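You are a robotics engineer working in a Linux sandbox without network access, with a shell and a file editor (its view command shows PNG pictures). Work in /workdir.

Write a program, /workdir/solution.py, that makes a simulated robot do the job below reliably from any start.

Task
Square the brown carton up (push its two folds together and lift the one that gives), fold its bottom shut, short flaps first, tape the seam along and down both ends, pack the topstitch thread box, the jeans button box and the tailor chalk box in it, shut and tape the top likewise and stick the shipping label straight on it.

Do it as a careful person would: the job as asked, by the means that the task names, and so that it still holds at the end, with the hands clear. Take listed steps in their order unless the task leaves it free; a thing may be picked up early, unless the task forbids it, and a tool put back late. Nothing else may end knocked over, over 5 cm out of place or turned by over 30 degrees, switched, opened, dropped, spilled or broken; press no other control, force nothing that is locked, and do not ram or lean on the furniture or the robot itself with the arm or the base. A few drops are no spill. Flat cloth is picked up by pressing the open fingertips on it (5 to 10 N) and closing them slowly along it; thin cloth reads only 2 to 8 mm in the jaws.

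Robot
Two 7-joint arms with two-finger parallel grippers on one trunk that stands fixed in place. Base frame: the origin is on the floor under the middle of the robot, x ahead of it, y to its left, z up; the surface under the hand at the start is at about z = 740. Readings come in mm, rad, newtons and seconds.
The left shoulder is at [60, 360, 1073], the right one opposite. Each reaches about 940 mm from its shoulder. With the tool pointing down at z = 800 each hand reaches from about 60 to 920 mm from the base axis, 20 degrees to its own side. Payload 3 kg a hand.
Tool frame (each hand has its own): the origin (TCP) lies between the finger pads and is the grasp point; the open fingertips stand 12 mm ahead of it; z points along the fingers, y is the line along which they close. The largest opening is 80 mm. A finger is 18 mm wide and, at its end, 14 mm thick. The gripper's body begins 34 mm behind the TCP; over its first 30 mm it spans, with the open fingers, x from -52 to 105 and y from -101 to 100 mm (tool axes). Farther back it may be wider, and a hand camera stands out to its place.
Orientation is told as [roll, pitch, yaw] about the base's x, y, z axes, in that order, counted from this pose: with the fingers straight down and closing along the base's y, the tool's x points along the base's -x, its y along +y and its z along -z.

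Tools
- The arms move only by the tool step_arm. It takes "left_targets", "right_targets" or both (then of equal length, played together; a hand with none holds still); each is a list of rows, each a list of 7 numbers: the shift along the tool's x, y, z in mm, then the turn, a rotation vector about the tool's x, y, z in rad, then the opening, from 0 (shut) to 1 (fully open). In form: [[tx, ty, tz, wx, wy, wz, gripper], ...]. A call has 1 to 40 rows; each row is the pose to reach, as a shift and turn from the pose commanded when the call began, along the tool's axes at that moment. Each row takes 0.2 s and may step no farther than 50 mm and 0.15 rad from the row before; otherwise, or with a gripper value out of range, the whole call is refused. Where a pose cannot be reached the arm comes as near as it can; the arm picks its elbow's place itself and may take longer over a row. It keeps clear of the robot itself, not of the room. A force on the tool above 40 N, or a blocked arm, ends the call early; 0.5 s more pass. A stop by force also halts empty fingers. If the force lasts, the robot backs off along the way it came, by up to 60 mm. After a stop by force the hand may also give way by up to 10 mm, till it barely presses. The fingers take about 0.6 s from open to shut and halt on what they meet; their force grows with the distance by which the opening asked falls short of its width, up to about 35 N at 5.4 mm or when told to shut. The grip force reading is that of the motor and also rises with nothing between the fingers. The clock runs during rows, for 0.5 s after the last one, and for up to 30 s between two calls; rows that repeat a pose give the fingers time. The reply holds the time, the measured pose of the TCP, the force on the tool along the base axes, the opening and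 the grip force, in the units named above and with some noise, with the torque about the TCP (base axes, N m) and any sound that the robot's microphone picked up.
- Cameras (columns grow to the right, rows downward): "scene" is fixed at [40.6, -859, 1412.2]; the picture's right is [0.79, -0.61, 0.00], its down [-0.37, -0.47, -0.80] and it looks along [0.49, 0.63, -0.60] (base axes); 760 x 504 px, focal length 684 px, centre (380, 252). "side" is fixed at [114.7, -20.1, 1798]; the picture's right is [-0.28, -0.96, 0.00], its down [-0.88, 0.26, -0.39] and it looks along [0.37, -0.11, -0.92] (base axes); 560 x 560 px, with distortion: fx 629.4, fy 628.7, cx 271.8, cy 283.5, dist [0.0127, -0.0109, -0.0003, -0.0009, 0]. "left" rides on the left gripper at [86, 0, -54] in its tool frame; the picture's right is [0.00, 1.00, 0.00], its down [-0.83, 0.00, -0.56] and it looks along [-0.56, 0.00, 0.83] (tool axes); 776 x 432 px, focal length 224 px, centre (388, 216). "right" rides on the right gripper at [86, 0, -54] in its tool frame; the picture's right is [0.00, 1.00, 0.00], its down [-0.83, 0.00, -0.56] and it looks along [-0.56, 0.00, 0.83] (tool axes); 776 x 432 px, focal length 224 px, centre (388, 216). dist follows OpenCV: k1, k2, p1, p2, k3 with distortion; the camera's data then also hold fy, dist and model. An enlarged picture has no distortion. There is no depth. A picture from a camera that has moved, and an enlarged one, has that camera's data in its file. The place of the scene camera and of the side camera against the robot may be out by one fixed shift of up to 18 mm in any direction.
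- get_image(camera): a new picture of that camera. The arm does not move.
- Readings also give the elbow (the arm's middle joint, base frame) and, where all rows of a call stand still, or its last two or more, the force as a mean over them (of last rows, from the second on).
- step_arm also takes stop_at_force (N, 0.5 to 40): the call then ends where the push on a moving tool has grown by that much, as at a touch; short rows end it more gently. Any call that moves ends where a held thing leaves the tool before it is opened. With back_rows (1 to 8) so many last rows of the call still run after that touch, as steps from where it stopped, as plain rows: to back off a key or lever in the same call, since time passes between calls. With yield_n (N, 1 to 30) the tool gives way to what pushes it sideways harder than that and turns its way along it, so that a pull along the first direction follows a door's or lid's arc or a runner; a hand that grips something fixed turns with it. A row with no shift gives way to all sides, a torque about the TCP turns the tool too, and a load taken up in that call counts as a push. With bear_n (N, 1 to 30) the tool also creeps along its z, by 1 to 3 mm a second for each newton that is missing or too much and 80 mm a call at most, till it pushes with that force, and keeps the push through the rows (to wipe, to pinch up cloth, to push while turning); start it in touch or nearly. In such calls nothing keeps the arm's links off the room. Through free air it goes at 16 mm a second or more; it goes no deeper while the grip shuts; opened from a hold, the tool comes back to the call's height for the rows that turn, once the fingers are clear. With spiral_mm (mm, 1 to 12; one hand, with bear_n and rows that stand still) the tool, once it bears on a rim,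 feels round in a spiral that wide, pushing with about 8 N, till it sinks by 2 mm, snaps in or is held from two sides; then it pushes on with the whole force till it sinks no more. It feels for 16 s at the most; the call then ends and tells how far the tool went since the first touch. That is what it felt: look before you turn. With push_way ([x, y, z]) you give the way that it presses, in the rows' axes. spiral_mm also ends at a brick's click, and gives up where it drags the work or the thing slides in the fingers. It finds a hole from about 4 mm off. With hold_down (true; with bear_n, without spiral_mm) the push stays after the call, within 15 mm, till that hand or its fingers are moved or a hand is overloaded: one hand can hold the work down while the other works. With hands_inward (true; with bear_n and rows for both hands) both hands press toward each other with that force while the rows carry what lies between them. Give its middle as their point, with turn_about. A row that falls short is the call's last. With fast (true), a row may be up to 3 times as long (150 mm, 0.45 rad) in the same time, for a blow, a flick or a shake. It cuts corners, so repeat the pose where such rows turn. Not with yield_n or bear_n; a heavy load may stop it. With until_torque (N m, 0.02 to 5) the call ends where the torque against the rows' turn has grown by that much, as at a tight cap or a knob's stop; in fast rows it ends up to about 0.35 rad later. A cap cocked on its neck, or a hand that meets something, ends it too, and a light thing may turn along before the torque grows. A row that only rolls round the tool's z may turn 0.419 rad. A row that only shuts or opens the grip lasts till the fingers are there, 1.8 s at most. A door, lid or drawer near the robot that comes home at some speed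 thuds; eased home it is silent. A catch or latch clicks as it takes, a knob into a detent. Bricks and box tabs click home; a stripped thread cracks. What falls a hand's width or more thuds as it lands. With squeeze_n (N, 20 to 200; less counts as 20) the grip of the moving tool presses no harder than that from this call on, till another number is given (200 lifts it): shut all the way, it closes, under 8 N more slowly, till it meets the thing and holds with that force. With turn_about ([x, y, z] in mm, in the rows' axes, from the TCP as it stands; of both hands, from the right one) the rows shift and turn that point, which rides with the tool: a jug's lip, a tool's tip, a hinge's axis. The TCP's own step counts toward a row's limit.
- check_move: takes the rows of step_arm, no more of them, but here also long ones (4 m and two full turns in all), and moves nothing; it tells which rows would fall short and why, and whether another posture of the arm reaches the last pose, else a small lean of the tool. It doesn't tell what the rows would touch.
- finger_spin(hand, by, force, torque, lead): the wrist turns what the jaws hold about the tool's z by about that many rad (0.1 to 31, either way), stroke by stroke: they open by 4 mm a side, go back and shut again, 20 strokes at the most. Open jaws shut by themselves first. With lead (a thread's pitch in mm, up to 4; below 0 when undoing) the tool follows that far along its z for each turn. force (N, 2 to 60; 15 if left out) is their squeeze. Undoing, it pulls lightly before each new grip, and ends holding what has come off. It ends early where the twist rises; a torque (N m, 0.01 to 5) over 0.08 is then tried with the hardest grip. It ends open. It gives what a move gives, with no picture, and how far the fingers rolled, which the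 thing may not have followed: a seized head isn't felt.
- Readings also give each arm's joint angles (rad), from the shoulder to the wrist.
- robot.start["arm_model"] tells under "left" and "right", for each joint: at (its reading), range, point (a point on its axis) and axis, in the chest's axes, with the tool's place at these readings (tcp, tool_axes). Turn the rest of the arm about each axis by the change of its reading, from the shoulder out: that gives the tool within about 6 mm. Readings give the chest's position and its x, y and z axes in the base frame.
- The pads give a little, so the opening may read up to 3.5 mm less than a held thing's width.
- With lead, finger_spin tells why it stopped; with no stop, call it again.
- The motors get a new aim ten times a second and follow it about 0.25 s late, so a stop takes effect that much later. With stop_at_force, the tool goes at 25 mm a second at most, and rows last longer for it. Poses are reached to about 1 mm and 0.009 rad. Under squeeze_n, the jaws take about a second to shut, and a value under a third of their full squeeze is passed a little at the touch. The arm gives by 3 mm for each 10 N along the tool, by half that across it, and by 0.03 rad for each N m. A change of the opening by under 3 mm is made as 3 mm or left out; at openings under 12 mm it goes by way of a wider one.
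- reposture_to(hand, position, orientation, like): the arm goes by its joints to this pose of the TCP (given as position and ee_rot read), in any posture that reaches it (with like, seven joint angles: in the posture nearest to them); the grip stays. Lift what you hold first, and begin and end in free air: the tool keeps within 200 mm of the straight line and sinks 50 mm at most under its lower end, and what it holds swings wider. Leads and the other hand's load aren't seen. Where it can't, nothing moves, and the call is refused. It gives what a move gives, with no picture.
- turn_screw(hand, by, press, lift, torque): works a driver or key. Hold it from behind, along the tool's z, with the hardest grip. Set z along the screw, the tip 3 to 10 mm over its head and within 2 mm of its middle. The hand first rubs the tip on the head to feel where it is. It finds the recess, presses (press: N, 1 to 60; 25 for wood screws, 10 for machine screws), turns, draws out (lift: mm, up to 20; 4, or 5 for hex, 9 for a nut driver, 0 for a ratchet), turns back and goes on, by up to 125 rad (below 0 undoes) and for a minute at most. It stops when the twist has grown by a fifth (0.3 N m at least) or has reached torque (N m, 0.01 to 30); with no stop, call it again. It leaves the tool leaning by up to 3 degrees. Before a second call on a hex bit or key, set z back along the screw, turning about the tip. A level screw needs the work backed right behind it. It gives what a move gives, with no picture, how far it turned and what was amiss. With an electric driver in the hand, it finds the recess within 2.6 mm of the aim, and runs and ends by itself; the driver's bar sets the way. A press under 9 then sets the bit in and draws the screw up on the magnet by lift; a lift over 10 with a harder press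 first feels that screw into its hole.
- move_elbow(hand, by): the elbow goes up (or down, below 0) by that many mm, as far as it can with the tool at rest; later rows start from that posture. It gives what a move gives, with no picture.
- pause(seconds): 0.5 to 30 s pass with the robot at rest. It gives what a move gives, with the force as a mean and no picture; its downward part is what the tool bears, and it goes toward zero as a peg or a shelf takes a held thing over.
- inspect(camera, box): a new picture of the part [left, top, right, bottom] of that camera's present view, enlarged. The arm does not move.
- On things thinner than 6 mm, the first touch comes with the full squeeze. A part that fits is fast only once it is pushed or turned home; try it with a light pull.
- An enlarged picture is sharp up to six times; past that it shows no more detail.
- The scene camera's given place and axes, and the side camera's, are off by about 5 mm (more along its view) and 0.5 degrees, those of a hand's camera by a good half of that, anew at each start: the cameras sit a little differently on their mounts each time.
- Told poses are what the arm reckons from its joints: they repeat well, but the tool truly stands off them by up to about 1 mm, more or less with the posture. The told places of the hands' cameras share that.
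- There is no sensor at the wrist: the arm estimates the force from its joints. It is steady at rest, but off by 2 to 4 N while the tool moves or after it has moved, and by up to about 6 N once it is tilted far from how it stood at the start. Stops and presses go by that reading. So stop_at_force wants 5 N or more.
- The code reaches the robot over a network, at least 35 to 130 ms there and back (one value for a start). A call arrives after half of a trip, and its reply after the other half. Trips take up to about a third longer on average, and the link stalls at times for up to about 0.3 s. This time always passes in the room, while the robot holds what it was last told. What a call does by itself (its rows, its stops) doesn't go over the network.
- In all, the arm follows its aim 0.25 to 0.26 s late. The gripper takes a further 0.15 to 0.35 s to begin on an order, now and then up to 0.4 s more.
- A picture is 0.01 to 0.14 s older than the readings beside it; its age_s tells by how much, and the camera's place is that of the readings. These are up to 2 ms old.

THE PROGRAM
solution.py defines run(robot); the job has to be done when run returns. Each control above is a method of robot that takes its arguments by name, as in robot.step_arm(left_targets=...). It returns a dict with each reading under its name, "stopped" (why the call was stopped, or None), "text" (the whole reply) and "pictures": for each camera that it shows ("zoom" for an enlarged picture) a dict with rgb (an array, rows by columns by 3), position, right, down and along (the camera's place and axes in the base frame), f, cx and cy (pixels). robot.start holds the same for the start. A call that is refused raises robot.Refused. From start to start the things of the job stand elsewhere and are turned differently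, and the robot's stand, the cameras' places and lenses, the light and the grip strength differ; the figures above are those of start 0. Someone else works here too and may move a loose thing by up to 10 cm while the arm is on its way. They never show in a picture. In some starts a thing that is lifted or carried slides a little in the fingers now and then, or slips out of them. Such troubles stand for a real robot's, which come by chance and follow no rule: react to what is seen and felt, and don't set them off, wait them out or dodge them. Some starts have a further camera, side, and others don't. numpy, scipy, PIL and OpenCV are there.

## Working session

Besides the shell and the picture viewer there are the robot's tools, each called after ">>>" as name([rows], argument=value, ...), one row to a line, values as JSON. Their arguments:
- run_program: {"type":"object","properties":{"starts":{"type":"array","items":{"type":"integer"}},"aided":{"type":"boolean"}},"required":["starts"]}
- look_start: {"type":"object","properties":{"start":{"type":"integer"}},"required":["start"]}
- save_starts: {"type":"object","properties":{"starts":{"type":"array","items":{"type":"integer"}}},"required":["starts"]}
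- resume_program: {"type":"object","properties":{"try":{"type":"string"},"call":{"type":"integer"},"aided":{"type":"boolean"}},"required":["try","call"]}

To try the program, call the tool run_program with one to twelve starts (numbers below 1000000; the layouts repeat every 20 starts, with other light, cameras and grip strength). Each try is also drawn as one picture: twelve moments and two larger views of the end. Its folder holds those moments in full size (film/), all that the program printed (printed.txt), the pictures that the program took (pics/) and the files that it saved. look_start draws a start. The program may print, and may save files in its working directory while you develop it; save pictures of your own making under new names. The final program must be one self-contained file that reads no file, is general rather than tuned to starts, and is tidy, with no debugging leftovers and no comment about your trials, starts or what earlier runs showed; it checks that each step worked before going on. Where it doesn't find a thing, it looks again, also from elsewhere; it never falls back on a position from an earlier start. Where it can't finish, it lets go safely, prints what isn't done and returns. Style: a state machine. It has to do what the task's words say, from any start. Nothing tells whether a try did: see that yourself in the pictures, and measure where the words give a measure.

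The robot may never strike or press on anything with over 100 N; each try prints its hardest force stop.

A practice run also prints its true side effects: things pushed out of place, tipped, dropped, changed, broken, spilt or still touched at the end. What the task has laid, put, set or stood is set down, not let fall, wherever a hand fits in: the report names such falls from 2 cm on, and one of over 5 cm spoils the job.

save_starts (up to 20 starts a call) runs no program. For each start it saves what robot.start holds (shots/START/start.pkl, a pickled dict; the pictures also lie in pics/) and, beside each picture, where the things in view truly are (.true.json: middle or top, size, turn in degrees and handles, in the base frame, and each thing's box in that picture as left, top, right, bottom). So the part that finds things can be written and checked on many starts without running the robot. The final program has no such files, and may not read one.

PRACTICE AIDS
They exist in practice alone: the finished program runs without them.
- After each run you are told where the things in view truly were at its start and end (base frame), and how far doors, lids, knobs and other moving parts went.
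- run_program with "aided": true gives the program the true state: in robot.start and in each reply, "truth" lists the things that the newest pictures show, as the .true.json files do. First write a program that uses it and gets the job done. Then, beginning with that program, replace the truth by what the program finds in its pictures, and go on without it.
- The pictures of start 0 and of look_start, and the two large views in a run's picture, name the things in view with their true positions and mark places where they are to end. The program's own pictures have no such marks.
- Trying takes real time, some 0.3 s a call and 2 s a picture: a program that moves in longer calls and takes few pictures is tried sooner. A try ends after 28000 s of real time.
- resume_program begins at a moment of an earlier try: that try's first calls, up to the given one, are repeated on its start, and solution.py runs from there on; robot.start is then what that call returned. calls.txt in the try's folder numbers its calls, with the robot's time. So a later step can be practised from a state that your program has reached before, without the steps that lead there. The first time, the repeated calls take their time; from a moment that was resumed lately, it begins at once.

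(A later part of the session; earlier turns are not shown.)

```bash
cd /workdir; sed -n 360,702p src/e_job.py
```

```text
        self.take("left", "carton", place, 1, 7)
        goal = self.work_place._replace(yaw=ACROSS)
        middle = vec(WIDTH / 2 * cos(angle), 0, 1 + WIDTH / 2 * sin(angle))
        arm, R = place.local(pinch.p) - middle, place.axes.T @ pinch.R
        poses = []
        for part, pitch, h in ((0, 0, 103), (0.1, 15, 135), (0.3, 30, 165), (0.6, 60, 178), (0.8, 90, 170), (1, 90, 170),
                               (1, 90, 136)):
            there = place.moved(middle[0]).toward(goal, part)
            poses.append(Pose(there.world(h * Z + rot(X, -pitch) @ arm), there.axes @ rot(X, -pitch) @ R))
        self.arms.go("left", *poses, speed=80, spin=23)
        self.arms.by("left", -22 * Z, speed=25, stop_at_force=6)
        self.release("left", 40)
        self.carton_place = goal
        del self.things["flat"]
        return "short_flaps"

    # ------------------------------------------------------------ states: shutting and taping an end

    def bring(self, carton, goal):
        """Takes the standing carton by a flap and brings it to the goal."""
        start, end = carton.place, goal.facing(carton.place.yaw)
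        halfway = start.toward(end, 0.5)
        if max(carton.short) < 25:
            way, distance, hinge, angles, yaw = X, LENGTH / 2, SHORT_HINGE, carton.short, 90
        else:
            way, distance, hinge, angles, yaw = Y, WIDTH / 2, LONG_HINGE, carton.long, 0
        far = int((halfway.axes @ way)[0] > 0)
        out, angle = way * (2 * far - 1), angles[far]
        pinch = Pose(out * distance + Z * (self.stance.middle + hinge + 61), down(wrap(yaw, 180, 55 - halfway.yaw)), 0)
        wide = shifted(pinch, 14 * min(0, sin(angle)) * Z - 36 * sin(angle) * out)._replace(opening=min(80, 40 + abs(angle)))
        self.stand_aside("left")
        self.arms.travel("right", placed(only("right", shifted(wide, 110 * Z)), start)[0]["right"])
        self.arms.move(placed(only("right", wide), start), speed=80)
        self.arms.move(placed(only("right", Pose((wide.p + 2 * pinch.p) / 3, None, 24), pinch), start), speed=25)
        self.take("right", "carton", start, 1, 7)
        lift = 14 * Z * (self.stance == BOTTOM_UP)
        self.arms.by("right", lift, speed=40)
        self.arms.move([way for part in np.linspace(0, 1, 7)[1:]
                        for way in placed(only("right", shifted(pinch, lift)), start.toward(end, part))], speed=75, spin=18)
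        if lift.any():
            self.arms.by("right", -lift - 2 * Z, speed=25, stop_at_force=6)
        self.release("right", 44)
        self.carton_place = goal

    def seen_at(self, goal, distance, angle):
        """The carton if it stands at the goal; otherwise it is brought there."""
        carton = self.remembered(self.see_carton)
        if carton.place.near(goal, distance, angle):
            return carton
        self.bring(carton, goal)
        return None

    def short_flaps(self):
        """Both are bent far past flat, so that they spring back to flat and no farther."""
        if min(self.remembered(self.see_carton).short) > 86:
            return "long_flaps"
        carton = self.seen_at(self.work_place._replace(yaw=ACROSS), 40, 14)
        if carton:
            start = min(carton.short)
            ways = [short_flap_way(self.stance, start, 100, 30), short_flap_way(self.stance, start, 0, 12)]
            self.arms.move(placed(ways, carton.place))
            ways = [short_flap_way(self.stance, angle) for angle in span(start, 167, 11)]
            self.arms.move(placed(ways, carton.place), speed=40)
            self.note("short", self.arms.force("left"), self.arms.force("right"), self.flaps())
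            self.arms.pause(CREASE_TIME)
            ways = [short_flap_way(self.stance, angle) for angle in span(167, 75, 13)]
            self.arms.move(placed(ways + [short_flap_way(self.stance, 75, 120, 40)], carton.place), speed=70)
        return "short_flaps"

    def long_flaps(self):
        if min(self.remembered(self.see_carton).long) > 35:
            return "tape"
        carton = self.seen_at(self.work_place, 15, 5)
        if carton:
            start = min(carton.long) - 3
            ways = [long_flap_way(self.stance, start, 110, 40), long_flap_way(self.stance, start, 0, 12 - 0.4 * min(0, start))]
            self.arms.move(placed(ways, carton.place))
            self.arms.move(placed([long_flap_way(self.stance, angle) for angle in span(start, 97, 11)], carton.place), speed=35)
            self.note("long", self.arms.force("left"), self.arms.force("right"), self.flaps())
            self.arms.pause(CREASE_TIME)
            ways = [long_flap_way(self.stance, angle) for angle in span(97, 20, 20)]
            self.arms.move(placed(ways + [long_flap_way(self.stance, 20, 80, 40)], carton.place), speed=75)
        return "long_flaps"

    def tape(self):
        carton = self.remembered(self.see_carton)
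        if min(carton.long) <= 35:
            return "long_flaps"
        if self.tape_laid and min(carton.long) > 84 and self.tape_is_whole(carton.place):
            return "turn_over" if self.stance == BOTTOM_UP else "label"
        self.take_gun()
        self.arms.by("right", 170 * Z, speed=125)
        self.run_tape(carton.place)
        self.put_gun(self.gun_park if self.stance == BOTTOM_UP else self.gun_home)
        return "tape"

    def run_tape(self, place):
        arms, stance = self.arms, self.stance

        def gun(*stops, shift=0):
            return placed(only("right", *(shifted(gun_way(stance, stop)["right"], shift) for stop in stops)), place)

        def roll_on_wall(stops, shifts):
            """Presses the roller on an end wall, ever harder till tape is heard to come off the roll, and rolls on."""
            for shift in shifts:
                arms.heard = ""
                arms.move(gun(stops[0], shift=shift * X), speed=12)
                arms.pause()
                self.note("wall", shift, "rip" in arms.heard, roller(), arms.force("right") - weight, arms.force("left"))
                if "rip" in arms.heard:
                    break
            arms.move(gun(*stops[1:], shift=shift * X), speed=20)

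        def left(*poses):
            return placed(only("left", *poses), place)

        def roller():
            p, R, _ = arms.pose("right")
            return place.local(p + R @ GUN_GRIP.R.T @ (ROLLER - GUN_GRIP.p))

        arms.move(gun(TAPE_APPROACH[0]), speed=125, spin=23)
        arms.move(left(flap_press(stance, 110), flap_press(stance, 50)))
        arms.move(left(flap_press(stance, 6)), speed=30)
        arms.move(left(flap_press(stance, -8)), speed=15)
        arms.move(gun(*TAPE_APPROACH[1:]), speed=100)
        arms.pause()
        weight, self.tape_laid = arms.force("right"), True
        roll_on_wall(TAPE_FAR_END, (0, -3, -6, -9))
        arms.move(gun(*TAPE_FAR_CORNER), speed=20)
        ease = np.clip((arms.force("right")[2] - weight[2] - 9) / 5, -2.5, 2.5) * Z
        self.note("top", roller(), arms.force("right") - weight, ease[2], arms.width("right"))
        arms.by("left", 40 * Z, speed=50)
        arms.move(left(shifted(flap_press(stance, 55), 170 * Y), edge_hold(stance, 70, 110)))
        arms.move(gun(*TAPE_TOP[:-1], shift=ease), speed=30, spin=11)
        self.note("near", roller(), arms.force("right") - weight)
        arms.move(left(edge_hold(stance, 60, 30), edge_hold(stance, 8)), speed=80)
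        arms.move(left(edge_hold(stance, -11)), speed=15)
        arms.move(gun(TAPE_TOP[-1], shift=ease) + gun(*TAPE_NEAR_CORNER), speed=20, spin=14)
        roll_on_wall(TAPE_NEAR_END, (0, 2, 4))
        self.note("down", roller(), arms.force("right") - weight, arms.force("left"), arms.width("right"))
        arms.move(gun(*TAPE_CUT), speed=20, spin=9)
        arms.move([{**left(edge_hold(stance, 30))[0], **gun((-165, 40, 30))[0]}], speed=75)
        arms.move([{**left(edge_hold(stance, 110, 120))[0], **gun((-60, 80, 10, -150))[0]}], speed=150)

    # ------------------------------------------------------------ states: turning over and packing

    def turn_over(self):
        place = self.remembered(self.see_carton).place
        first = placed([clamp_way(QUARTERS[0].start + 130 * Z, 0, 0, 140)], place)[0]
        for hand in HANDS:
            self.arms.travel(hand, first[hand], CLAMP_POSTURES[hand])
        for quarter in QUARTERS:
            def before(half):
                return placed([clamp_way(quarter.start, quarter.yaws[0], quarter.roll, half)], place)

            def after(half):
                return placed([clamp_way(quarter.end - Z, quarter.yaws[1], quarter.roll + 90, half)], place)

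            self.arms.move(before(97), speed=110)
            self.arms.move(before(CLAMP), speed=25)
            self.note("clamp", self.arms.force("left"), self.arms.force("right"))
            self.arms.move(placed(quarter_turn(quarter), place), speed=70, spin=20)
            self.note("rolled", self.arms.force("left"), self.arms.force("right"))
            self.arms.move(after(CLAMP) + after(97), speed=28)
        last = QUARTERS[-1]
        self.arms.move(placed([clamp_way(last.end + 190 * Z, last.yaws[1], 180, 180)], place))
        self.carton_place = place.moved(*last.end[:2], last.yaws[1]).moved(-50)
        self.stance, self.tape_laid = UPRIGHT, False
        self.choose_work_place()
        return "flare"

    def flare(self):
        """The long flaps are bent outward to make room for the hand that packs."""
        carton = self.remembered(self.see_carton)
        if max(carton.long) < -28:
            return "pack"
        start = max(carton.long) + 12
        self.arms.move(placed([long_flap_way(UPRIGHT, start, up, inner=True) for up in (130, 50)], carton.place))
        self.arms.move(placed([long_flap_way(UPRIGHT, start, inner=True)], carton.place), speed=75)
        self.arms.move(placed([long_flap_way(UPRIGHT, a, inner=True) for a in span(start, -75, 11)], carton.place), speed=32)
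        self.note("flare", self.arms.force("left"), self.arms.force("right"), self.flaps())
        self.arms.pause(CREASE_TIME)
        ways = [long_flap_way(UPRIGHT, a, inner=True) for a in span(-75, -20, 14)]
        self.arms.move(placed(ways + [long_flap_way(UPRIGHT, -20, 80, inner=True)], carton.place), speed=70)
        return "flare"

    def pack(self):
        """The boxes go one on another in the middle, where the short flaps pass them."""
        waiting = [name for name in GOODS if name not in self.packed]
        if not waiting:
            return "short_flaps"
        carton = self.seen_at(self.work_place._replace(yaw=ACROSS), 40, 14)
        if not carton:
            return "pack"
        name = waiting[0]
        self.stand_aside("right")
        place, offset = self.grip_good(name)
        floor = 4 + sum(GOODS[other].size[2] for other in self.packed)
        self.set_good(name, carton.place.moved(turn=-90), floor, offset)
        found = find_good(self.cameras.view("left"), name, *around(carton.place, 130), floor)
        self.note("packed", name, found and carton.place.local(found.place.world((0, 0, 0))), found and wrap(found.place.yaw - carton.place.yaw, 180))
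        if not found:
            raise Setback(f"the {name} is not to be seen in the carton")
        self.packed.append(name)
        del self.things[name]
        return "pack"

    def best_grip(self, name, place):
        """The yaw and offset of the grip on a box that has the most room, and that room."""
        blocks = self.blocks(name) + ([Block(self.carton_place, 240, 260, 180)] if self.carton_place else [])
        way = heading("left", place.world((0, 0, 0)))
        options = []
        for turn, offset in product((0, 180), (0, -8, 8, -16, 16)):
            there = place.moved(turn=turn).facing(way - 43, 360)
            if abs(there.yaw - way + 43) < 145:
                gap = clearance(there.world(hand_points(good_grip(name, offset))), blocks)
                options.append((min(gap, 12) - 0.2 * abs(offset) - 0.01 * abs(there.yaw + 110), there, offset, gap))
        return max(options)[1:]

    def grip_good(self, name):
        def hover(place):
            there = self.best_grip(name, place)[0]
            return placed(only("left", shifted(good_grip(name), 150 * Z)._replace(opening=80)), there)[0]["left"]

        place, offset, gap = self.best_grip(name, self.close_look(name, "left", hover))
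        if gap < 4:
            self.slide_good(name, np.empty((0, 3)))
            raise Setback(f"the {name} had to be slid free first")
        grip = good_grip(name, offset)
        self.arms.move(placed(only("left", shifted(grip, 100 * Z), shifted(grip, 25 * Z)), place))
        if self.arms.move(placed(only("left", grip), place), stop_at_force=8):
            raise Setback("the fingers came down on something")
        self.take("left", name, place, GOODS[name].size[1] - 5, GOODS[name].size[1] + 3, squeeze=20)
        self.arms.by("left", 200 * Z, speed=125)
        return place, offset

    def set_good(self, name, place, floor, offset=0):
        grip = shifted(good_grip(name, offset), floor * Z)._replace(opening=None)
        over = placed(only("left", shifted(grip, (205 - floor) * Z)), place)[0]["left"]
        start = self.held["left"].place
        halfway = Pose((self.arms.aim["left"].p + over.p) / 2, down((start.yaw + place.yaw) / 2) @ rot(Y, 15))
        self.arms.go("left", halfway, over, speed=150, spin=28)
        self.arms.move(placed(only("left", shifted(grip, 22 * Z)), place), speed=75)
        self.arms.move(placed(only("left", shifted(grip, -6 * Z)), place), speed=18, stop_at_force=6)
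        self.note("set", place.local(self.arms.pose("left").p) - grip.p, self.arms.width("left"))
        self.release("left", GOODS[name].size[1] + 16)
        self.arms.by("left", (215 - floor) * Z, speed=125)
        self.arms.grip("left", 80)

    def clear_goods(self, room):
        for name in GOODS:
            if name in self.things and clearance(room, blocks_of(name, self.things[name])) < 12:
                self.slide_good(name, room)

    def slide_good(self, name, room):
        """Presses on the top of a box and slides it out of the room, to where it can be gripped."""
        length, width, height = GOODS[name].size
        place, blocks = self.things[name], self.blocks(name)
        body = footprint(-length / 2, length / 2, -width / 2, width / 2)
        presses = [Pose(vec(0, 0, height + 12), down(turn), 24) for turn in (0, 90, 180, 270)]
        way = heading("left", place.world((0, 0, 0)))
        options = []
        for x, y in grid(span(-120, 120, 20), span(-120, 120, 20)):
            goal = Place(place.x + x, place.y + y, place.yaw)
            if self.table.x + 70 < goal.x < 640 and goal.y < self.table.y + TABLE_WIDTH - 70:
                route = [place.toward(goal, part) for part in (0.3, 0.6, 1)]
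                gaps = (min(clearance(there.world(body), blocks) for there in route) + 5, self.best_grip(name, goal)[2],
                        clearance(room, blocks_of(name, goal)) - 8 if len(room) else 100)
                options.append((min(*gaps, 12) - 0.02 * np.hypot(x, y), goal))
        goal = max(options)[1]
        press = max((pose for turn, pose in zip((0, 90, 180, 270), presses) if abs(wrap(place.yaw + turn - way + 43)) < 145),
                    key=lambda pose: min(clearance(there.world(hand_points(pose)), blocks) for there in (place, goal)))
        self.arms.travel("left", placed(only("left", shifted(press, 150 * Z)), place)[0]["left"])
        self.arms.move(placed(only("left", shifted(press, 30 * Z)), place))
        self.arms.move(placed(only("left", shifted(press, 6 * Z)), place), speed=60)
        self.arms.go("left", *[Pose()] * 9, bear_n=7)
        self.arms.by("left", vec(goal.x - place.x, goal.y - place.y, 0), speed=40, bear_n=7)
        self.arms.by("left", 100 * Z)
        self.things[name] = goal

    # ------------------------------------------------------------ states: the label

    def label(self):
        carton = self.remembered(self.see_carton)
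        self.stand_aside("right")
        place = self.close_look("label", "left", lambda place: look_pose(place.world((0, 0, FEEDER_HEIGHT)), place.yaw, 72, 220))
        R = label_hold(42)
        under = Pose(vec(12 - LABEL_SIZE[0] / 2, 0, FEEDER_HEIGHT) - 12 * R[:, 2], R, 26)
        self.arms.travel("left", placed(only("left", shifted(under, vec(-50, 0, 120))), place)[0]["left"], LABEL_POSTURE)
        self.arms.move(placed(only("left", shifted(under, -40 * X)), place), speed=100)
        self.arms.move(placed(only("left", under), place), speed=40)
        ways = only("left", shifted(under, 8 * Z), shifted(under, vec(2, 0, 11))._replace(opening=14),
                    shifted(under, vec(5, 0, 16))._replace(opening=0))
        self.arms.move(placed(ways, place), speed=15, squeeze_n=200)
        self.arms.grip("left", 0)
        self.arms.by("left", place.axes @ vec(6, 0, 44), speed=20)
        self.arms.by("left", 110 * Z, speed=50)
        self.note("lifted", self.arms.width("left") * 10, self.cameras.view("left") and "")
        self.arms.move(placed(only("left", LABEL_LAYING[0]), carton.place), speed=100, spin=17)
        self.arms.move(placed(only("left", *LABEL_LAYING[1:]), carton.place), speed=25)
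        self.arms.grip("left", 16)
        self.arms.move(placed(only("left", *LABEL_RETREAT), carton.place), speed=18)
        self.arms.by("left", carton.place.axes @ vec(20, 50, 80))
        return "press_label"

    def see_label(self):
        """The carton's place and that of the label on it."""
        place = self.see_carton().place
        found = best_of(find_stuck_label(view, place) for view in self.views)
        if not found:
            raise Setback("the label is not to be seen on the carton")
        self.note("label", place.local(found.place.world((0, 0, 0))), found.place.yaw - place.yaw, found.score * 100)
        return place, found.place

    def press_label(self):
        _, label = self.see_label()
        self.stand_aside("right")
        spots = [Pose(vec(x, 0, UPRIGHT.top + 12), down(0), 36) for x in (0, 40, -40)]
        self.arms.move(placed(only("left", shifted(spots[0], 80 * Z)), label))
        for spot in spots:
            self.arms.move(placed(only("left", shifted(spot, 8 * Z)), label), speed=100)
            self.arms.move(placed(only("left", shifted(spot, -8 * Z)), label), speed=15, stop_at_force=8)
            self.note("press", label.local(self.arms.pose("left").p)[2] - spot.p[2], self.arms.force("left"))
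            self.arms.by("left", 12 * Z)
        carton, label = self.see_label()
        if abs(label.yaw - carton.yaw) > 5:
            print("Not done: the label is stuck on askew.")
        return "return_gun"

    def return_gun(self):
        self.stand_aside("left")
        if self.remembered(self.see_gun).near(self.gun_home, 15, 8):
            return "done"
        self.take_gun()
        self.put_gun(self.gun_home)
        return "return_gun"

    def note(self, *words):
        pass


def run(robot):
    Job(robot).run()
```

```bash
cd /workdir; cat src/b_vision.py
```

```text
# ---------------------------------------------------------------- pictures

class View:
    """A picture of a hand camera. `mount` corrects the camera's told place: shift, then turn, in its own axes."""

    def __init__(self, picture, mount, opening=80):
        self.picture, self.gap = picture, opening / 220 - 0.04
        self.centre = vec(picture["cx"], picture["cy"]) - 0.5
        self.rgb = cv2.GaussianBlur(picture["rgb"].astype(np.float32) + 8, (0, 0), 0.7)
        self.set_mount(mount)

    def set_mount(self, mount):
        told = np.column_stack([self.picture[k] for k in ("right", "down", "along")])
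        self.eye = self.picture["position"] + told @ mount[:3]
        self.axes = told @ Rotation.from_rotvec(np.radians(mount[3:])).as_matrix()

    def project(self, points):
        c = (points - self.eye) @ self.axes
        return c[..., :2] / np.maximum(c[..., 2:], 1) * self.picture["f"] + self.centre

    def scale(self, points):
        """Pixels for each mm."""
        return self.picture["f"] / np.maximum((points - self.eye) @ self.axes[:, 2], 1)

    def shows(self, points):
        """Which points lie in the picture and clear of the camera's own fingers."""
        pixels = self.project(points)
        right, below = np.moveaxis((pixels - self.centre) / self.picture["f"], -1, 0)
        clear = (below < 0.26) | ((abs(right) < self.gap) & (below < 0.8))
        return (pixels > 3).all(-1) & (pixels < np.subtract(self.rgb.shape[1::-1], 4)).all(-1) & clear

    def sample(self, pixels):
        """Colours at an array of pixels."""
        flat = pixels.reshape(len(pixels), -1, 2).astype(np.float32)
        values = cv2.remap(self.rgb, flat[..., 0], flat[..., 1], cv2.INTER_LINEAR, borderMode=cv2.BORDER_REPLICATE)
        return values.reshape(*pixels.shape[:-1], 3)


class Plan:
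    """A view redrawn as seen from straight above, true to scale at one height. Rows run along x."""

    def __init__(self, view, xs, ys, h, step):
        self.xs, self.ys, self.step = np.arange(*xs, step), np.arange(*ys, step), step
        points = grid(self.xs, self.ys, [TABLE_Z + h]).reshape(len(self.xs), len(self.ys), 3)
        self.log, self.valid = np.log(view.sample(view.project(points))), view.shows(points)
        self.chroma = -np.diff(self.log, axis=-1)

    def like(self, colour, spread):
        return np.exp(-0.5 * (norm(self.chroma - colour) / spread) ** 2)

    def white(self):
        return self.like((0.01, 0.03), 0.14)

    def above_surroundings(self, values, radius, amount):
        """From 0 to 1: whether the values lie below or above those around them."""
        values = values.astype(np.float32)
        return 0.5 + 0.5 * np.tanh((values - cv2.GaussianBlur(values, (0, 0), radius / self.step)) / amount)

    def match(self, layers, yaws):
        """The place at which a pattern fits best, and its score.

        A layer is a map from 0 to 1 and the points of the pattern at which it should be high; the worst layer counts.
        """
        layers = [(np.where(self.valid, values, 0.3).astype(np.float32), points) for values, points in layers]
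        half = int(max(norm(points).max() for _, points in layers) / self.step) + 2
        best = (0.0, Place(0, 0, 0))
        for yaw in yaws:
            scores = []
            for values, points in layers:
                cells = np.rint(points @ rot(Z, yaw)[:2, :2].T / self.step).astype(int) + half
                kernel = np.zeros((2 * half + 1,) * 2, np.float32)
                np.add.at(kernel, tuple(cells.T), 1 / len(cells))
                scores.append(cv2.filter2D(values, -1, kernel, borderType=cv2.BORDER_CONSTANT))
            score = 0.8 * np.min(scores, 0) + 0.2 * np.mean(scores, 0)
            i, j = np.unravel_index(score.argmax(), score.shape)
            if score[i, j] > best[0]:
                best = (float(score[i, j]), Place(self.xs[i], self.ys[j], yaw))
        return best


def patch(x0, x1, y0, y1):
    return grid(span(x0, x1, 2.5), span(y0, y1, 2.5))


def outline(length, width):
    x, y = length / 2, width / 2
    return np.vstack([patch(-x, x, -y, -y), patch(-x, x, y, y), patch(-x, -x, -y, y), patch(x, x, -y, y)])


def circle(x, y, radius, count=24):
    angles = np.arange(count) * 360 / count
    return np.column_stack([x + radius * cos(angles), y + radius * sin(angles)])


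# ---------------------------------------------------------------- fitting wire models

Shape = namedtuple("Shape", "edges faces")      # edges: pairs of points; faces: parallelograms that hide what is behind
Fit = namedtuple("Fit", "place extras score matches")


def loop(corners):
    corners = np.asarray(corners, float)
    return list(np.stack([corners, np.roll(corners, -1, 0)], 1))


def rectangle(x0, x1, y0, y1, h):
    return np.array([(x0, y0, h), (x1, y0, h), (x1, y1, h), (x0, y1, h)], float)


def ring(x, y, radius, h):
    return loop([(*point, h) for point in circle(x, y, radius)])


def unhidden(points, eye, faces):
    """Which points can be seen from the eye past the faces."""
    free = np.ones(len(points), bool)
    rays = points - eye
    for corner, a, _, b in faces:
        sides = np.array([a - corner, b - corner])
        normal = np.cross(*sides)
        part = (corner - eye) @ normal / (rays @ normal + 1e-9)
        inside = (eye + part[:, None] * rays - corner) @ np.linalg.pinv(sides)
        free &= ~((part > 0) & ((1 - part) * norm(rays) > 4) & (inside > 0.005).all(1) & (inside < 0.995).all(1))
    return free


class Wire:
    """Points along the edges of a model that one view can see. Its values are x, y, yaw and the model's extras."""

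    def __init__(self, view, model, values):
        self.view, self.model = view, model
        shape, place = model(*values[3:]), Place(*values[:3])
        eye = place.local(view.eye)
        counts = [max(1, int(norm(b - a) / min(5, norm(eye) / 70))) for a, b in shape.edges]
        self.edge = np.repeat(np.arange(len(counts)), counts)
        self.part = np.concatenate([(np.arange(n) + 0.5) / n for n in counts])[:, None]
        points = self.local(values)[0]
        seen = view.shows(place.world(points)) & unhidden(points, eye, shape.faces)
        self.edge, self.part, self.share = self.edge[seen], self.part[seen], seen.mean()

    def local(self, values):
        a, b = np.array(self.model(*values[3:]).edges)[self.edge].transpose(1, 0, 2)
        return a + self.part * (b - a), unit(b - a)

    def pixels(self, values):
        return self.view.project(Place(*values[:3]).world(self.local(values)[0]))

    def probe(self, values, offsets):
        """Looks across the edges. Gives pixels, normals, pixels per mm and the strength of an edge at each offset."""
        points, ways = self.local(values)
        place = Place(*values[:3])
        pixels = self.view.project(place.world(points))
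        along = unit(self.view.project(place.world(points + ways)) - pixels + 1e-9)
        normals = along[:, ::-1] * (1, -1)
        scale = self.view.scale(place.world(points))
        shift = offsets[None, :, None] * (scale[:, None] * normals)[:, None]
        before, after = (sum(self.view.sample(pixels[:, None] + shift + (k * along + s * normals)[:, None])
                             for k in (-2, 0, 2)) for s in (-1, 1))
        steep = norm(after - before) + norm(np.diff(after - before, axis=-1))
        peaks = steep >= cv2.dilate(steep, np.ones((1, 2 * int(4 / scale.mean()) + 3), np.uint8))
        peaks[:, [0, -1]] = False
        ratio = np.log(after / before)
        size = norm(ratio) + 2 * norm(np.diff(ratio, axis=-1))
        return pixels, normals, scale, peaks * size ** 2 / (size ** 2 + 0.12 ** 2)


def fit(views, model, guess, spread, blurs=(4, 2.5, 1.5, 1, 0.7)):
    """Draws a wire model onto the edges in some views. `spread` tells how far each value may be from the guess."""
    guess, spread = np.array(guess, float), np.array(spread, float)
    values = guess.copy()
    for blur in blurs:
        wires = [wire for wire in (Wire(view, model, values) for view in views) if len(wire.edge) > 10]
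        if not wires:
            return Fit(Place(*guess[:3]), guess[3:], 0.0, None)
        offsets = span(-3 * blur, 3 * blur, 0.25)
        pixels, normals, scale, strength = map(np.concatenate, zip(*(wire.probe(values, offsets) for wire in wires)))
        moved = [np.concatenate([wire.pixels(values + 0.1 * e) for wire in wires]) for e in np.eye(len(values))]
        slopes = (((np.array(moved) - pixels) * normals).sum(-1) * 10 / scale).T
        change = np.zeros(len(values))
        for _ in range(6):
            pull = strength * np.exp(-0.5 * ((offsets - (slopes @ change)[:, None]) / blur) ** 2)
            total = pull.sum(1)
            aims, weights = pull @ offsets / (total + 1e-9), total / (total + 0.3)
            weighted = slopes.T * weights / (4 * blur ** 2)
            change = np.linalg.solve(weighted @ slopes + np.diag(spread ** -2),
                                     weighted @ aims + (guess - values) / spread ** 2)
        values += change
    score = np.mean((strength * (abs(offsets - (slopes @ change)[:, None]) < 1.6)).max(1)) * min(1, len(pixels) / 30)
    matches = (wires[0], pixels + (aims * scale)[:, None] * normals, normals * (weights / scale)[:, None])
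    return Fit(Place(*values[:3]), values[3:], float(score), matches)


class EdgeMaps:
    """For some views: how well an edge in each of twelve directions is borne out near each pixel."""

    def __init__(self, views):
        self.views, self.maps = views, []
        for view in views:
            log = np.log(view.rgb)
            channels = np.dstack([log, 1.5 * np.diff(log, axis=-1)])
            maps = []
            for angle in range(0, 180, 15):
                along, across = (grid(*[np.arange(-5, 6)] * 2)[:, ::-1] @ rot(Z, angle)[:2, :2]).T
                kernel = (across * np.exp(-0.5 * (along / 2.2) ** 2 - 0.5 * (across / 0.9) ** 2)).reshape(11, 11)
                maps.append(norm(cv2.filter2D(channels, -1, 2 * kernel / abs(kernel).sum())))
            size = np.array(maps)
            strength = size ** 2 / (size ** 2 + 0.12 ** 2) * (size / (size.max(0) + 1e-6)) ** 4
            self.maps.append(np.array([cv2.GaussianBlur(cv2.dilate(each, np.ones((3, 3))), (0, 0), 1.2)
                                       for each in strength]) - 0.3)

    def evidence(self, model, values, shifts=np.zeros((1, 3))):
        """How much speaks for a model with these values, at each of some shifts."""
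        place, total = Place(*values[:3]), 0
        for view, maps in zip(self.views, self.maps):
            points, ways = (each[::2] for each in Wire(view, model, values).local(values))
            right, below = (view.project(place.world(points + ways)) - view.project(place.world(points))).T
            direction = np.rint(np.degrees(np.arctan2(below, right)) / 15).astype(int) % 12
            u, v = np.rint(view.project(place.world(points) + shifts[:, None])).astype(int).T
            total += maps[direction[:, None], v.clip(0, maps.shape[1] - 1), u.clip(0, maps.shape[2] - 1)].sum(0)
        return total

    def locate(self, model, guess, extras, reach, turn):
        """The evidence for the best place about the guess, and the values there."""
        shifts = grid(span(-reach, reach, 5), span(-reach, reach, 5), [0])
        options = []
        for yaw in guess.yaw + span(-turn, turn, 3):
            evidence = self.evidence(model, vec(guess.x, guess.y, yaw, *extras), shifts)
            options.append((evidence.max(), (*(shifts[evidence.argmax(), :2] + guess[:2]), yaw, *extras)))
        return max(options)

    def settle(self, model, values, spread, ranges):
        """Fits the model, after trying each of its last values over the whole of its range."""
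        values = np.array(values)
        for _ in range(2):
            for index, trials in enumerate(ranges, len(values) - len(ranges)):
                options = np.repeat([values], len(trials) + 1, 0)
                options[1:, index] = trials
                values = max(options, key=lambda each: self.evidence(model, each)[0] - 0.03 * abs(each - values).sum())
            found = fit(self.views, model, values, spread, (4, 2.5, 1.5, 1.2))
            values = vec(*found.place, *found.extras)
        return self.evidence(model, values)[0], found

    def seek(self, model, guess, shapes, spread, ranges):
        """The best fit of a hinged model, near the guess or else farther off. `shapes` are likely sets of its extras."""
        for reach, turn in ((25, 9), (130, 39)):
            starts = sorted((self.locate(model, guess, extras, reach, turn) for extras in shapes), reverse=True)
            _, found = max((self.settle(model, values, spread, ranges) for _, values in starts[:2]), key=lambda s: s[0])
            if found.score > 0.62:
                break
        return found if found.score > 0.5 else None


def pads_model(rise):
    """The outline of the pads of the open fingers, in the tool's frame."""
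    half = np.array([(9.1, 42, 10.3), (9.1, 49.2, 10.3), (9.1, 49.2, -3.8), (-9.7, 48.9, -3.8), (-9.7, 42, -3.8)])
    return Shape([edge for s in (-1, 1) for edge in loop(half * (1, s, 1) + rise * Z)[:-1]], [])


def find_pads(picture, p, R):
    """The camera's own open fingers. The picture is told in the frame of the tool, which is at p with the axes R."""
    axes = {key: picture[key] @ R for key in ("right", "down", "along")}
    view = View({**picture, **axes, "position": (picture["position"] - p) @ R + TABLE_Z * Z}, np.zeros(6), 1000)
    return best_of(fit([view], pads_model, (x, 0, 0, z), (4, 4, 0.5, 4), (3, 2, 1.2, 0.7, 0.4))
                   for x, z in product((-2, 2), (-4, 0, 4)))


def calibrate(sightings, pads):
    """The cameras' mounts with which the pads are where they belong and each thing is at one place; and these places.

    A sighting is the hand, the thing's name and its fit.
    """
    places = {name: found.place for _, name, found in sightings}
    names = list(places)

    def misses(found, mount, values):
        wire, pixels, normals = found.matches
        wire.view.set_mount(mount)
        return ((wire.pixels(values) - pixels) * normals).sum(1)

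    def errors(values):
        mounts = dict(zip(HANDS, values[:12].reshape(2, 6)))
        parts = [values[:12] / np.tile((1, 1, 1, 0.12, 0.12, 0.12), 2)]
        parts += [misses(found, mounts[hand], np.zeros(4)) for hand, found in pads.items() if found.score > 0.85]
        for hand, name, found in sightings:
            x, y, yaw = values[12:].reshape(-1, 3)[names.index(name)]
            parts.append(0.5 * misses(found, mounts[hand], (x, y, wrap(yaw, 180, found.place.yaw))))
        return np.concatenate(parts)

    start = np.concatenate([np.zeros(12)] + [places[name] for name in names])
    values = least_squares(errors, start, loss="soft_l1", max_nfev=25).x
    return dict(zip(HANDS, values[:12].reshape(2, 6))), dict(zip(names, map(Place._make, values[12:].reshape(-1, 3))))


# ---------------------------------------------------------------- the things of the job

Lying = namedtuple("Lying", "place angle score")
Carton = namedtuple("Carton", "place skew short long score")    # flap angles, inward: at -x and +x, at -y and +y


def good_model(name):
    length, width, height = GOODS[name].size
    top = rectangle(-length / 2, length / 2, -width / 2, width / 2, height)
    paper = rectangle(5.7 - length / 2, length / 2 - 5.7, 5.7 - width / 2, width / 2 - 5.7, height)
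    return lambda: Shape(loop(top) + loop(paper), [])


def label_model():
    """The label on its feeder; x points from the free edge of the label over the feeder."""
    x, y = np.divide(LABEL_SIZE, 2)
    return Shape(loop(rectangle(-x - 1, x - 1, -y, y, FEEDER_HEIGHT)), [])


def gun_model():
    """The tape gun on its side; x points from the handle to the roller."""
    top, bottom = rectangle(-150.5, -23.5, -26.5, -6, 43), rectangle(-150.5, -23.5, -26.5, -6, 13)
    rings = ring(36.8, 9.3, 37.7, 53.3) + ring(36.8, 9.3, 54, 52.5) + ring(139.5, -49, 12, 55)
    sides = [np.array([a, b, b - 30 * Z, a - 30 * Z]) for a, b in loop(top)]
    return Shape(rings + loop(top) + loop(bottom)[::2], [top] + sides)


def overturned_gun_model():
    """The tape gun with its side plate up. It rests on the hub of the roll and the end of the handle."""
    plate = np.array([(-38, 30, 55), (-38, -25, 55), (66, -25, 55), (146, 46, 55), (138, 55, 55), (96, 44, 55)], float)
    edges = loop(plate) + loop(rectangle(-150.5, -44, 8, 28, 42)) + ring(35, -9, 52, 52)[14:23] + ring(35, -9, 35, 52)[14:23]
    return Shape(list(np.array(edges) @ (np.eye(3) + 0.065 * np.outer(X, Z))), [])


def flat_model():
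    """The flat carton about the middle of its lower long wall; x points across the folds, to the long upper panel."""
    edges = []
    for s in (-1, 1):
        edges += [((-107, s * 123, 7), (36, s * 123, 12)), ((42, s * 127, 12), (257, s * 127, 12))]
        edges += [((x, s * 52, h), (x, s * 123, h)) for x, h in ((-107, 7), (36, 12), (42, 12), (257, 12))]
    edges += [((x, -46, h), (x, 46, h)) for x, h in ((-110, 7), (260, 12))]
    return Shape(list(np.array(edges, float)), [])


def tube_model(angle):
    """The lying carton with its short walls at this angle, in the frame of the flat one."""
    rise = WIDTH * vec(cos(angle), 0, sin(angle))
    folds = np.array([-LENGTH / 2 * X, LENGTH / 2 * X, LENGTH / 2 * X + rise, rise - LENGTH / 2 * X]) + 2 * Z
    edges, faces = [], []
    for (a, b), hinge in zip(loop(folds), (LONG_HINGE, SHORT_HINGE) * 2):
        end, inset = (hinge + FLAP) * Y, 4 * unit(b - a)
        faces.append(np.array([a - end, b - end, b + end, a + end]))
        edges += [(a - 123 * Y, a + 123 * Y)] + [(a + inset + s * end, b - inset + s * end) for s in (-1, 1)]
    return Shape(edges, faces)


def carton_model(stance):
    """The standing carton. Its extras are the skew of its short walls and the angles of the upper flaps."""
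    def model(skew, *angles):
        shear = np.eye(3) + np.outer(X, Y) * sin(skew)
        edges, faces = [], []
        for out, angle in zip((-X, X, -Y, Y), angles):
            depth, breadth, hinge = (LENGTH, WIDTH, SHORT_HINGE) if out[0] else (WIDTH, LENGTH, LONG_HINGE)
            side, middle, top = shear @ np.cross(Z, out), shear @ out * depth / 2, Z * (stance.middle + hinge)
            a, b = (middle + 1.5 * out + side * s * (breadth / 2 + 1.5) for s in (-1, 1))
            c, d = (middle + top + side * s * (breadth / 2 - 4) for s in (-1, 1))
            flap = FLAP * (Z * cos(angle) - out * sin(angle))
            faces += [np.array([a, b, b + top, a + top]), np.array([c, d, d + flap, c + flap])]
            edges += [(a + 2 * Z, b + 2 * Z), (a + 2 * Z, a + Z * (stance.middle + SHORT_HINGE)), *loop(faces[-1])]
        return Shape(edges, faces)
    return model


def sealed_model(stance):
    """The carton with its upper end taped. Its extra is the skew of its short walls."""
    def model(skew):
        top = rectangle(-LENGTH / 2 - 1.5, LENGTH / 2 + 1.5, -WIDTH / 2 - 1.5, WIDTH / 2 + 1.5, stance.top)
        top[:, 0] += top[:, 1] * sin(skew)
        foot = top * (1, 1, 0) + 2 * Z
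        tape = rectangle(-LENGTH / 2, LENGTH / 2, -TAPE_WIDTH / 2, TAPE_WIDTH / 2, stance.top)
        walls = [np.array([*upper, *lower[::-1]]) for upper, lower in zip(loop(top), loop(foot))]
        return Shape(loop(top) + loop(foot) + list(zip(top, foot)) + loop(tape)[::2], [top] + walls)
    return model


def find_lying(views, guess):
    """The place of the lying carton and the angle of its short walls, or None."""
    flat = best_of(find_flat(view, *around(guess.moved(75), 330)) for view in views)
    flat = flat and fit(views, flat_model, flat.place, (5, 5, 3))
    if flat and flat.score > 0.7:
        return Lying(flat.place.facing(-90, 360), 2, flat.score)
    tube = EdgeMaps(views).seek(tube_model, guess, [[a] for a in span(5, 110, 7)], (8, 8, 4, 5), [span(2, 130, 2)])
    return tube and Lying(tube.place.facing(-90, 360), max(2, tube.extras[0]), tube.score)


def find_carton(views, guess, stance):
    shapes = [(0, short, short, long, long) for short, long in ((0, 0), (0, -40), (95, 0), (95, -40), (95, 52))]
    found = EdgeMaps(views).seek(carton_model(stance), guess, shapes, (8, 8, 4, 3, 6, 6, 6, 6),
                                 [span(-30, 110, 5)] * 2 + [span(-70, 90, 5)] * 2)
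    if found is None:
        return None
    place = found.place.facing(-36)
    order = 1 if abs(place.yaw - found.place.yaw) < 90 else -1
    return Carton(place, found.extras[0], found.extras[1:3][::order], found.extras[3:][::order], found.score)


def find_sealed(views, guess, stance):
    """The carton, if tape holds its upper end shut."""
    found = EdgeMaps(views).seek(sealed_model(stance), guess, [[0]], (8, 8, 4, 3), [])
    if found and max(tape_share(view, found.place, seam_points(stance)) for view in views) > 0.25:
        return Carton(found.place.facing(guess.yaw), found.extras[0], (90, 90), (90, 90), found.score)
    return None


def seam_points(stance):
    return grid(span(-100, 100, 8), (-12, 12), [stance.top])


def tail_points(stance, end):
    return grid([end * (LENGTH / 2 + 1.5)], (-8, 8), stance.top - span(12, 40, 4))


def tape_share(view, place, points):
    """The share of these points on the carton that is more orange than the card to the sides of the tape."""
    def orange(where):
        return -np.diff(np.log(view.sample(view.project(place.world(where))))) @ (1, 0.25)

    card = [np.median(orange(points * (1, 0, 1) + across * Y)) for across in (-45, 45)]
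    return np.mean(orange(points) > max(card) + 0.085)


def refine(view, model, score, place, least):
    if score < least:
        return None
    found = fit([view], model, place, (10, 10, 6))
    return found if found.score > 0.4 else None


def best_of(fits):
    return max(filter(None, fits), key=lambda found: found.score, default=None)


def find_good(view, name, xs, ys, h=0):
    (length, width, height), colour = GOODS[name]
    plan = Plan(view, xs, ys, h + height, 2)
    shade = np.clip((plan.chroma - (0.1, 0.15)) @ unit(np.subtract(colour, (0.1, 0.15))) / 0.45, 0, 1)
    hue = np.exp(-0.5 * (norm(unit(plan.chroma + 1e-6) - unit(colour)) / 0.3) ** 2)
    layers = [(plan.white(), outline(length - 19, width - 19)), (shade * hue, outline(length - 5, width - 5))]
    return refine(view, good_model(name), *plan.match(layers, range(0, 180, 5)), 0.4)


def find_label(view, xs, ys):
    plan = Plan(view, xs, ys, FEEDER_HEIGHT, 2.5)
    length, width = LABEL_SIZE
    bright = plan.above_surroundings(plan.log[..., 1], 30, 0.3)
    rim = np.vstack([patch(-20, 75, -52, -45), patch(-20, 75, 45, 52), patch(64, 75, -45, 45)])
    layers = [(plan.white() * bright, outline(length - 9, width - 9)), (1 - bright, rim),
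              (plan.like((-0.05, -0.1), 0.2), rim)]
    return refine(view, label_model, *plan.match(layers, range(-90, 91, 5)), 0.45)


def find_stuck_label(view, place):
    """The label on the top of the carton that stands at this place."""
    plan = Plan(view, *around(place, 170), UPRIGHT.top, 2)
    length, width = LABEL_SIZE
    layers = [(plan.white(), outline(length - 8, width - 8)), (1 - plan.white(), outline(length + 10, width + 10))]
    top = Shape(loop(rectangle(-length / 2, length / 2, -width / 2, width / 2, UPRIGHT.top + 1)), [])
    return refine(view, lambda: top, *plan.match(layers, place.yaw + span(-45, 45, 3)), 0.45)


def find_gun(view, xs, ys):
    """The tape gun. The fit's extras tell whether it lies overturned."""
    plan = Plan(view, xs, ys, 50, 3)
    red = np.clip((plan.chroma @ (1, -0.6) - 0.35) / 0.3, 0, 1)
    orange = np.clip((plan.chroma @ (0.5, 1) - 0.55) / 0.3, 0, 1) * (1 - red)
    upright = [(red, circle(36, 9.5, 28)), (orange, circle(36, 9.5, 46)), (red, patch(-135, -35, -19, -12))]
    overturned = [(red, circle(35, -9, 28)[16:21]), (orange, circle(35, -9, 44)[15:22]), (red, patch(-135, -55, 14, 22)),
                  (1 - red - orange, patch(-25, 60, -15, 22))]
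    for layers, model, hub in ((upright, gun_model, vec(36, 9.5)), (overturned, overturned_gun_model, vec(35, -9))):
        score, place = plan.match(layers, range(0, 360, 4))
        found = best_of(refine(view, model, score, place.moved(*hub, turn).moved(*-hub), 0.45) for turn in (-10, -5, 0, 5, 10))
        if found:
            return found._replace(extras=layers is overturned)
    return None


def find_flat(view, xs, ys):
    plan = Plan(view, xs, ys, 10, 3)
    card = plan.above_surroundings(plan.chroma.sum(-1) + 0.25 * plan.log[..., 1], 9, 0.03)
    layers = [(card, outline(354, 240)), (1 - card, outline(380, 264))]
    score, place = plan.match(layers, range(0, 180, 2))
    return best_of(refine(view, flat_model, score, place.moved(turn=turn).moved(-75), 0.55) for turn in (0, 180))


def find_leaflet(view, xs, ys):
    """The middle of the foot of the instruction card that stands at the back of the table, or None."""
    plan = Plan(view, xs, ys, 5, 4)
    white = plan.white() * plan.above_surroundings(plan.log[..., 1], 40, 0.2)
    ends = np.vstack([patch(2, 8, -245, -225), patch(2, 8, 225, 245)])
    layers = [(white, patch(4, 9, -205, 205)), (1 - white, patch(-14, -6, -205, 205)), (1 - white, ends)]
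    score, place = plan.match(layers, range(-24, 25, 2))
    return place if score > 0.5 else None


def straight_edges(views, xs, ys, axis):
    """Steps along this axis, and how strongly all views show an edge there, right across a part of the table's plane."""
    plans = [Plan(view, xs, ys, 0, 3) for view in views]
    steps = [np.where(plan.valid, norm(np.gradient(cv2.GaussianBlur(plan.log, (0, 0), 1), axis=axis)), 0) for plan in plans]
    return (plans[0].xs, plans[0].ys)[axis], np.percentile(np.min(steps, 0), 35, axis=1 - axis)


def find_table(views):
    """The near right corner of the table, or None. Edges on the floor lie elsewhere in each view and so drop out."""
    ys, strength = straight_edges(views, (460, 660), (-1050, -560), 1)
    if strength.max() < 0.06:
        return None
    right = ys[strength.argmax()] + 8.0
    xs, strength = straight_edges(views, (180, 520), (right + 15, right + 290), 0)
    edges = np.flatnonzero(strength > max(0.042, 0.2 * strength.max()))
    if len(edges) == 0:
        return None
    return Place(float(xs[max(edges[edges > edges[-1] - 7], key=strength.__getitem__)]), right, 0)
```

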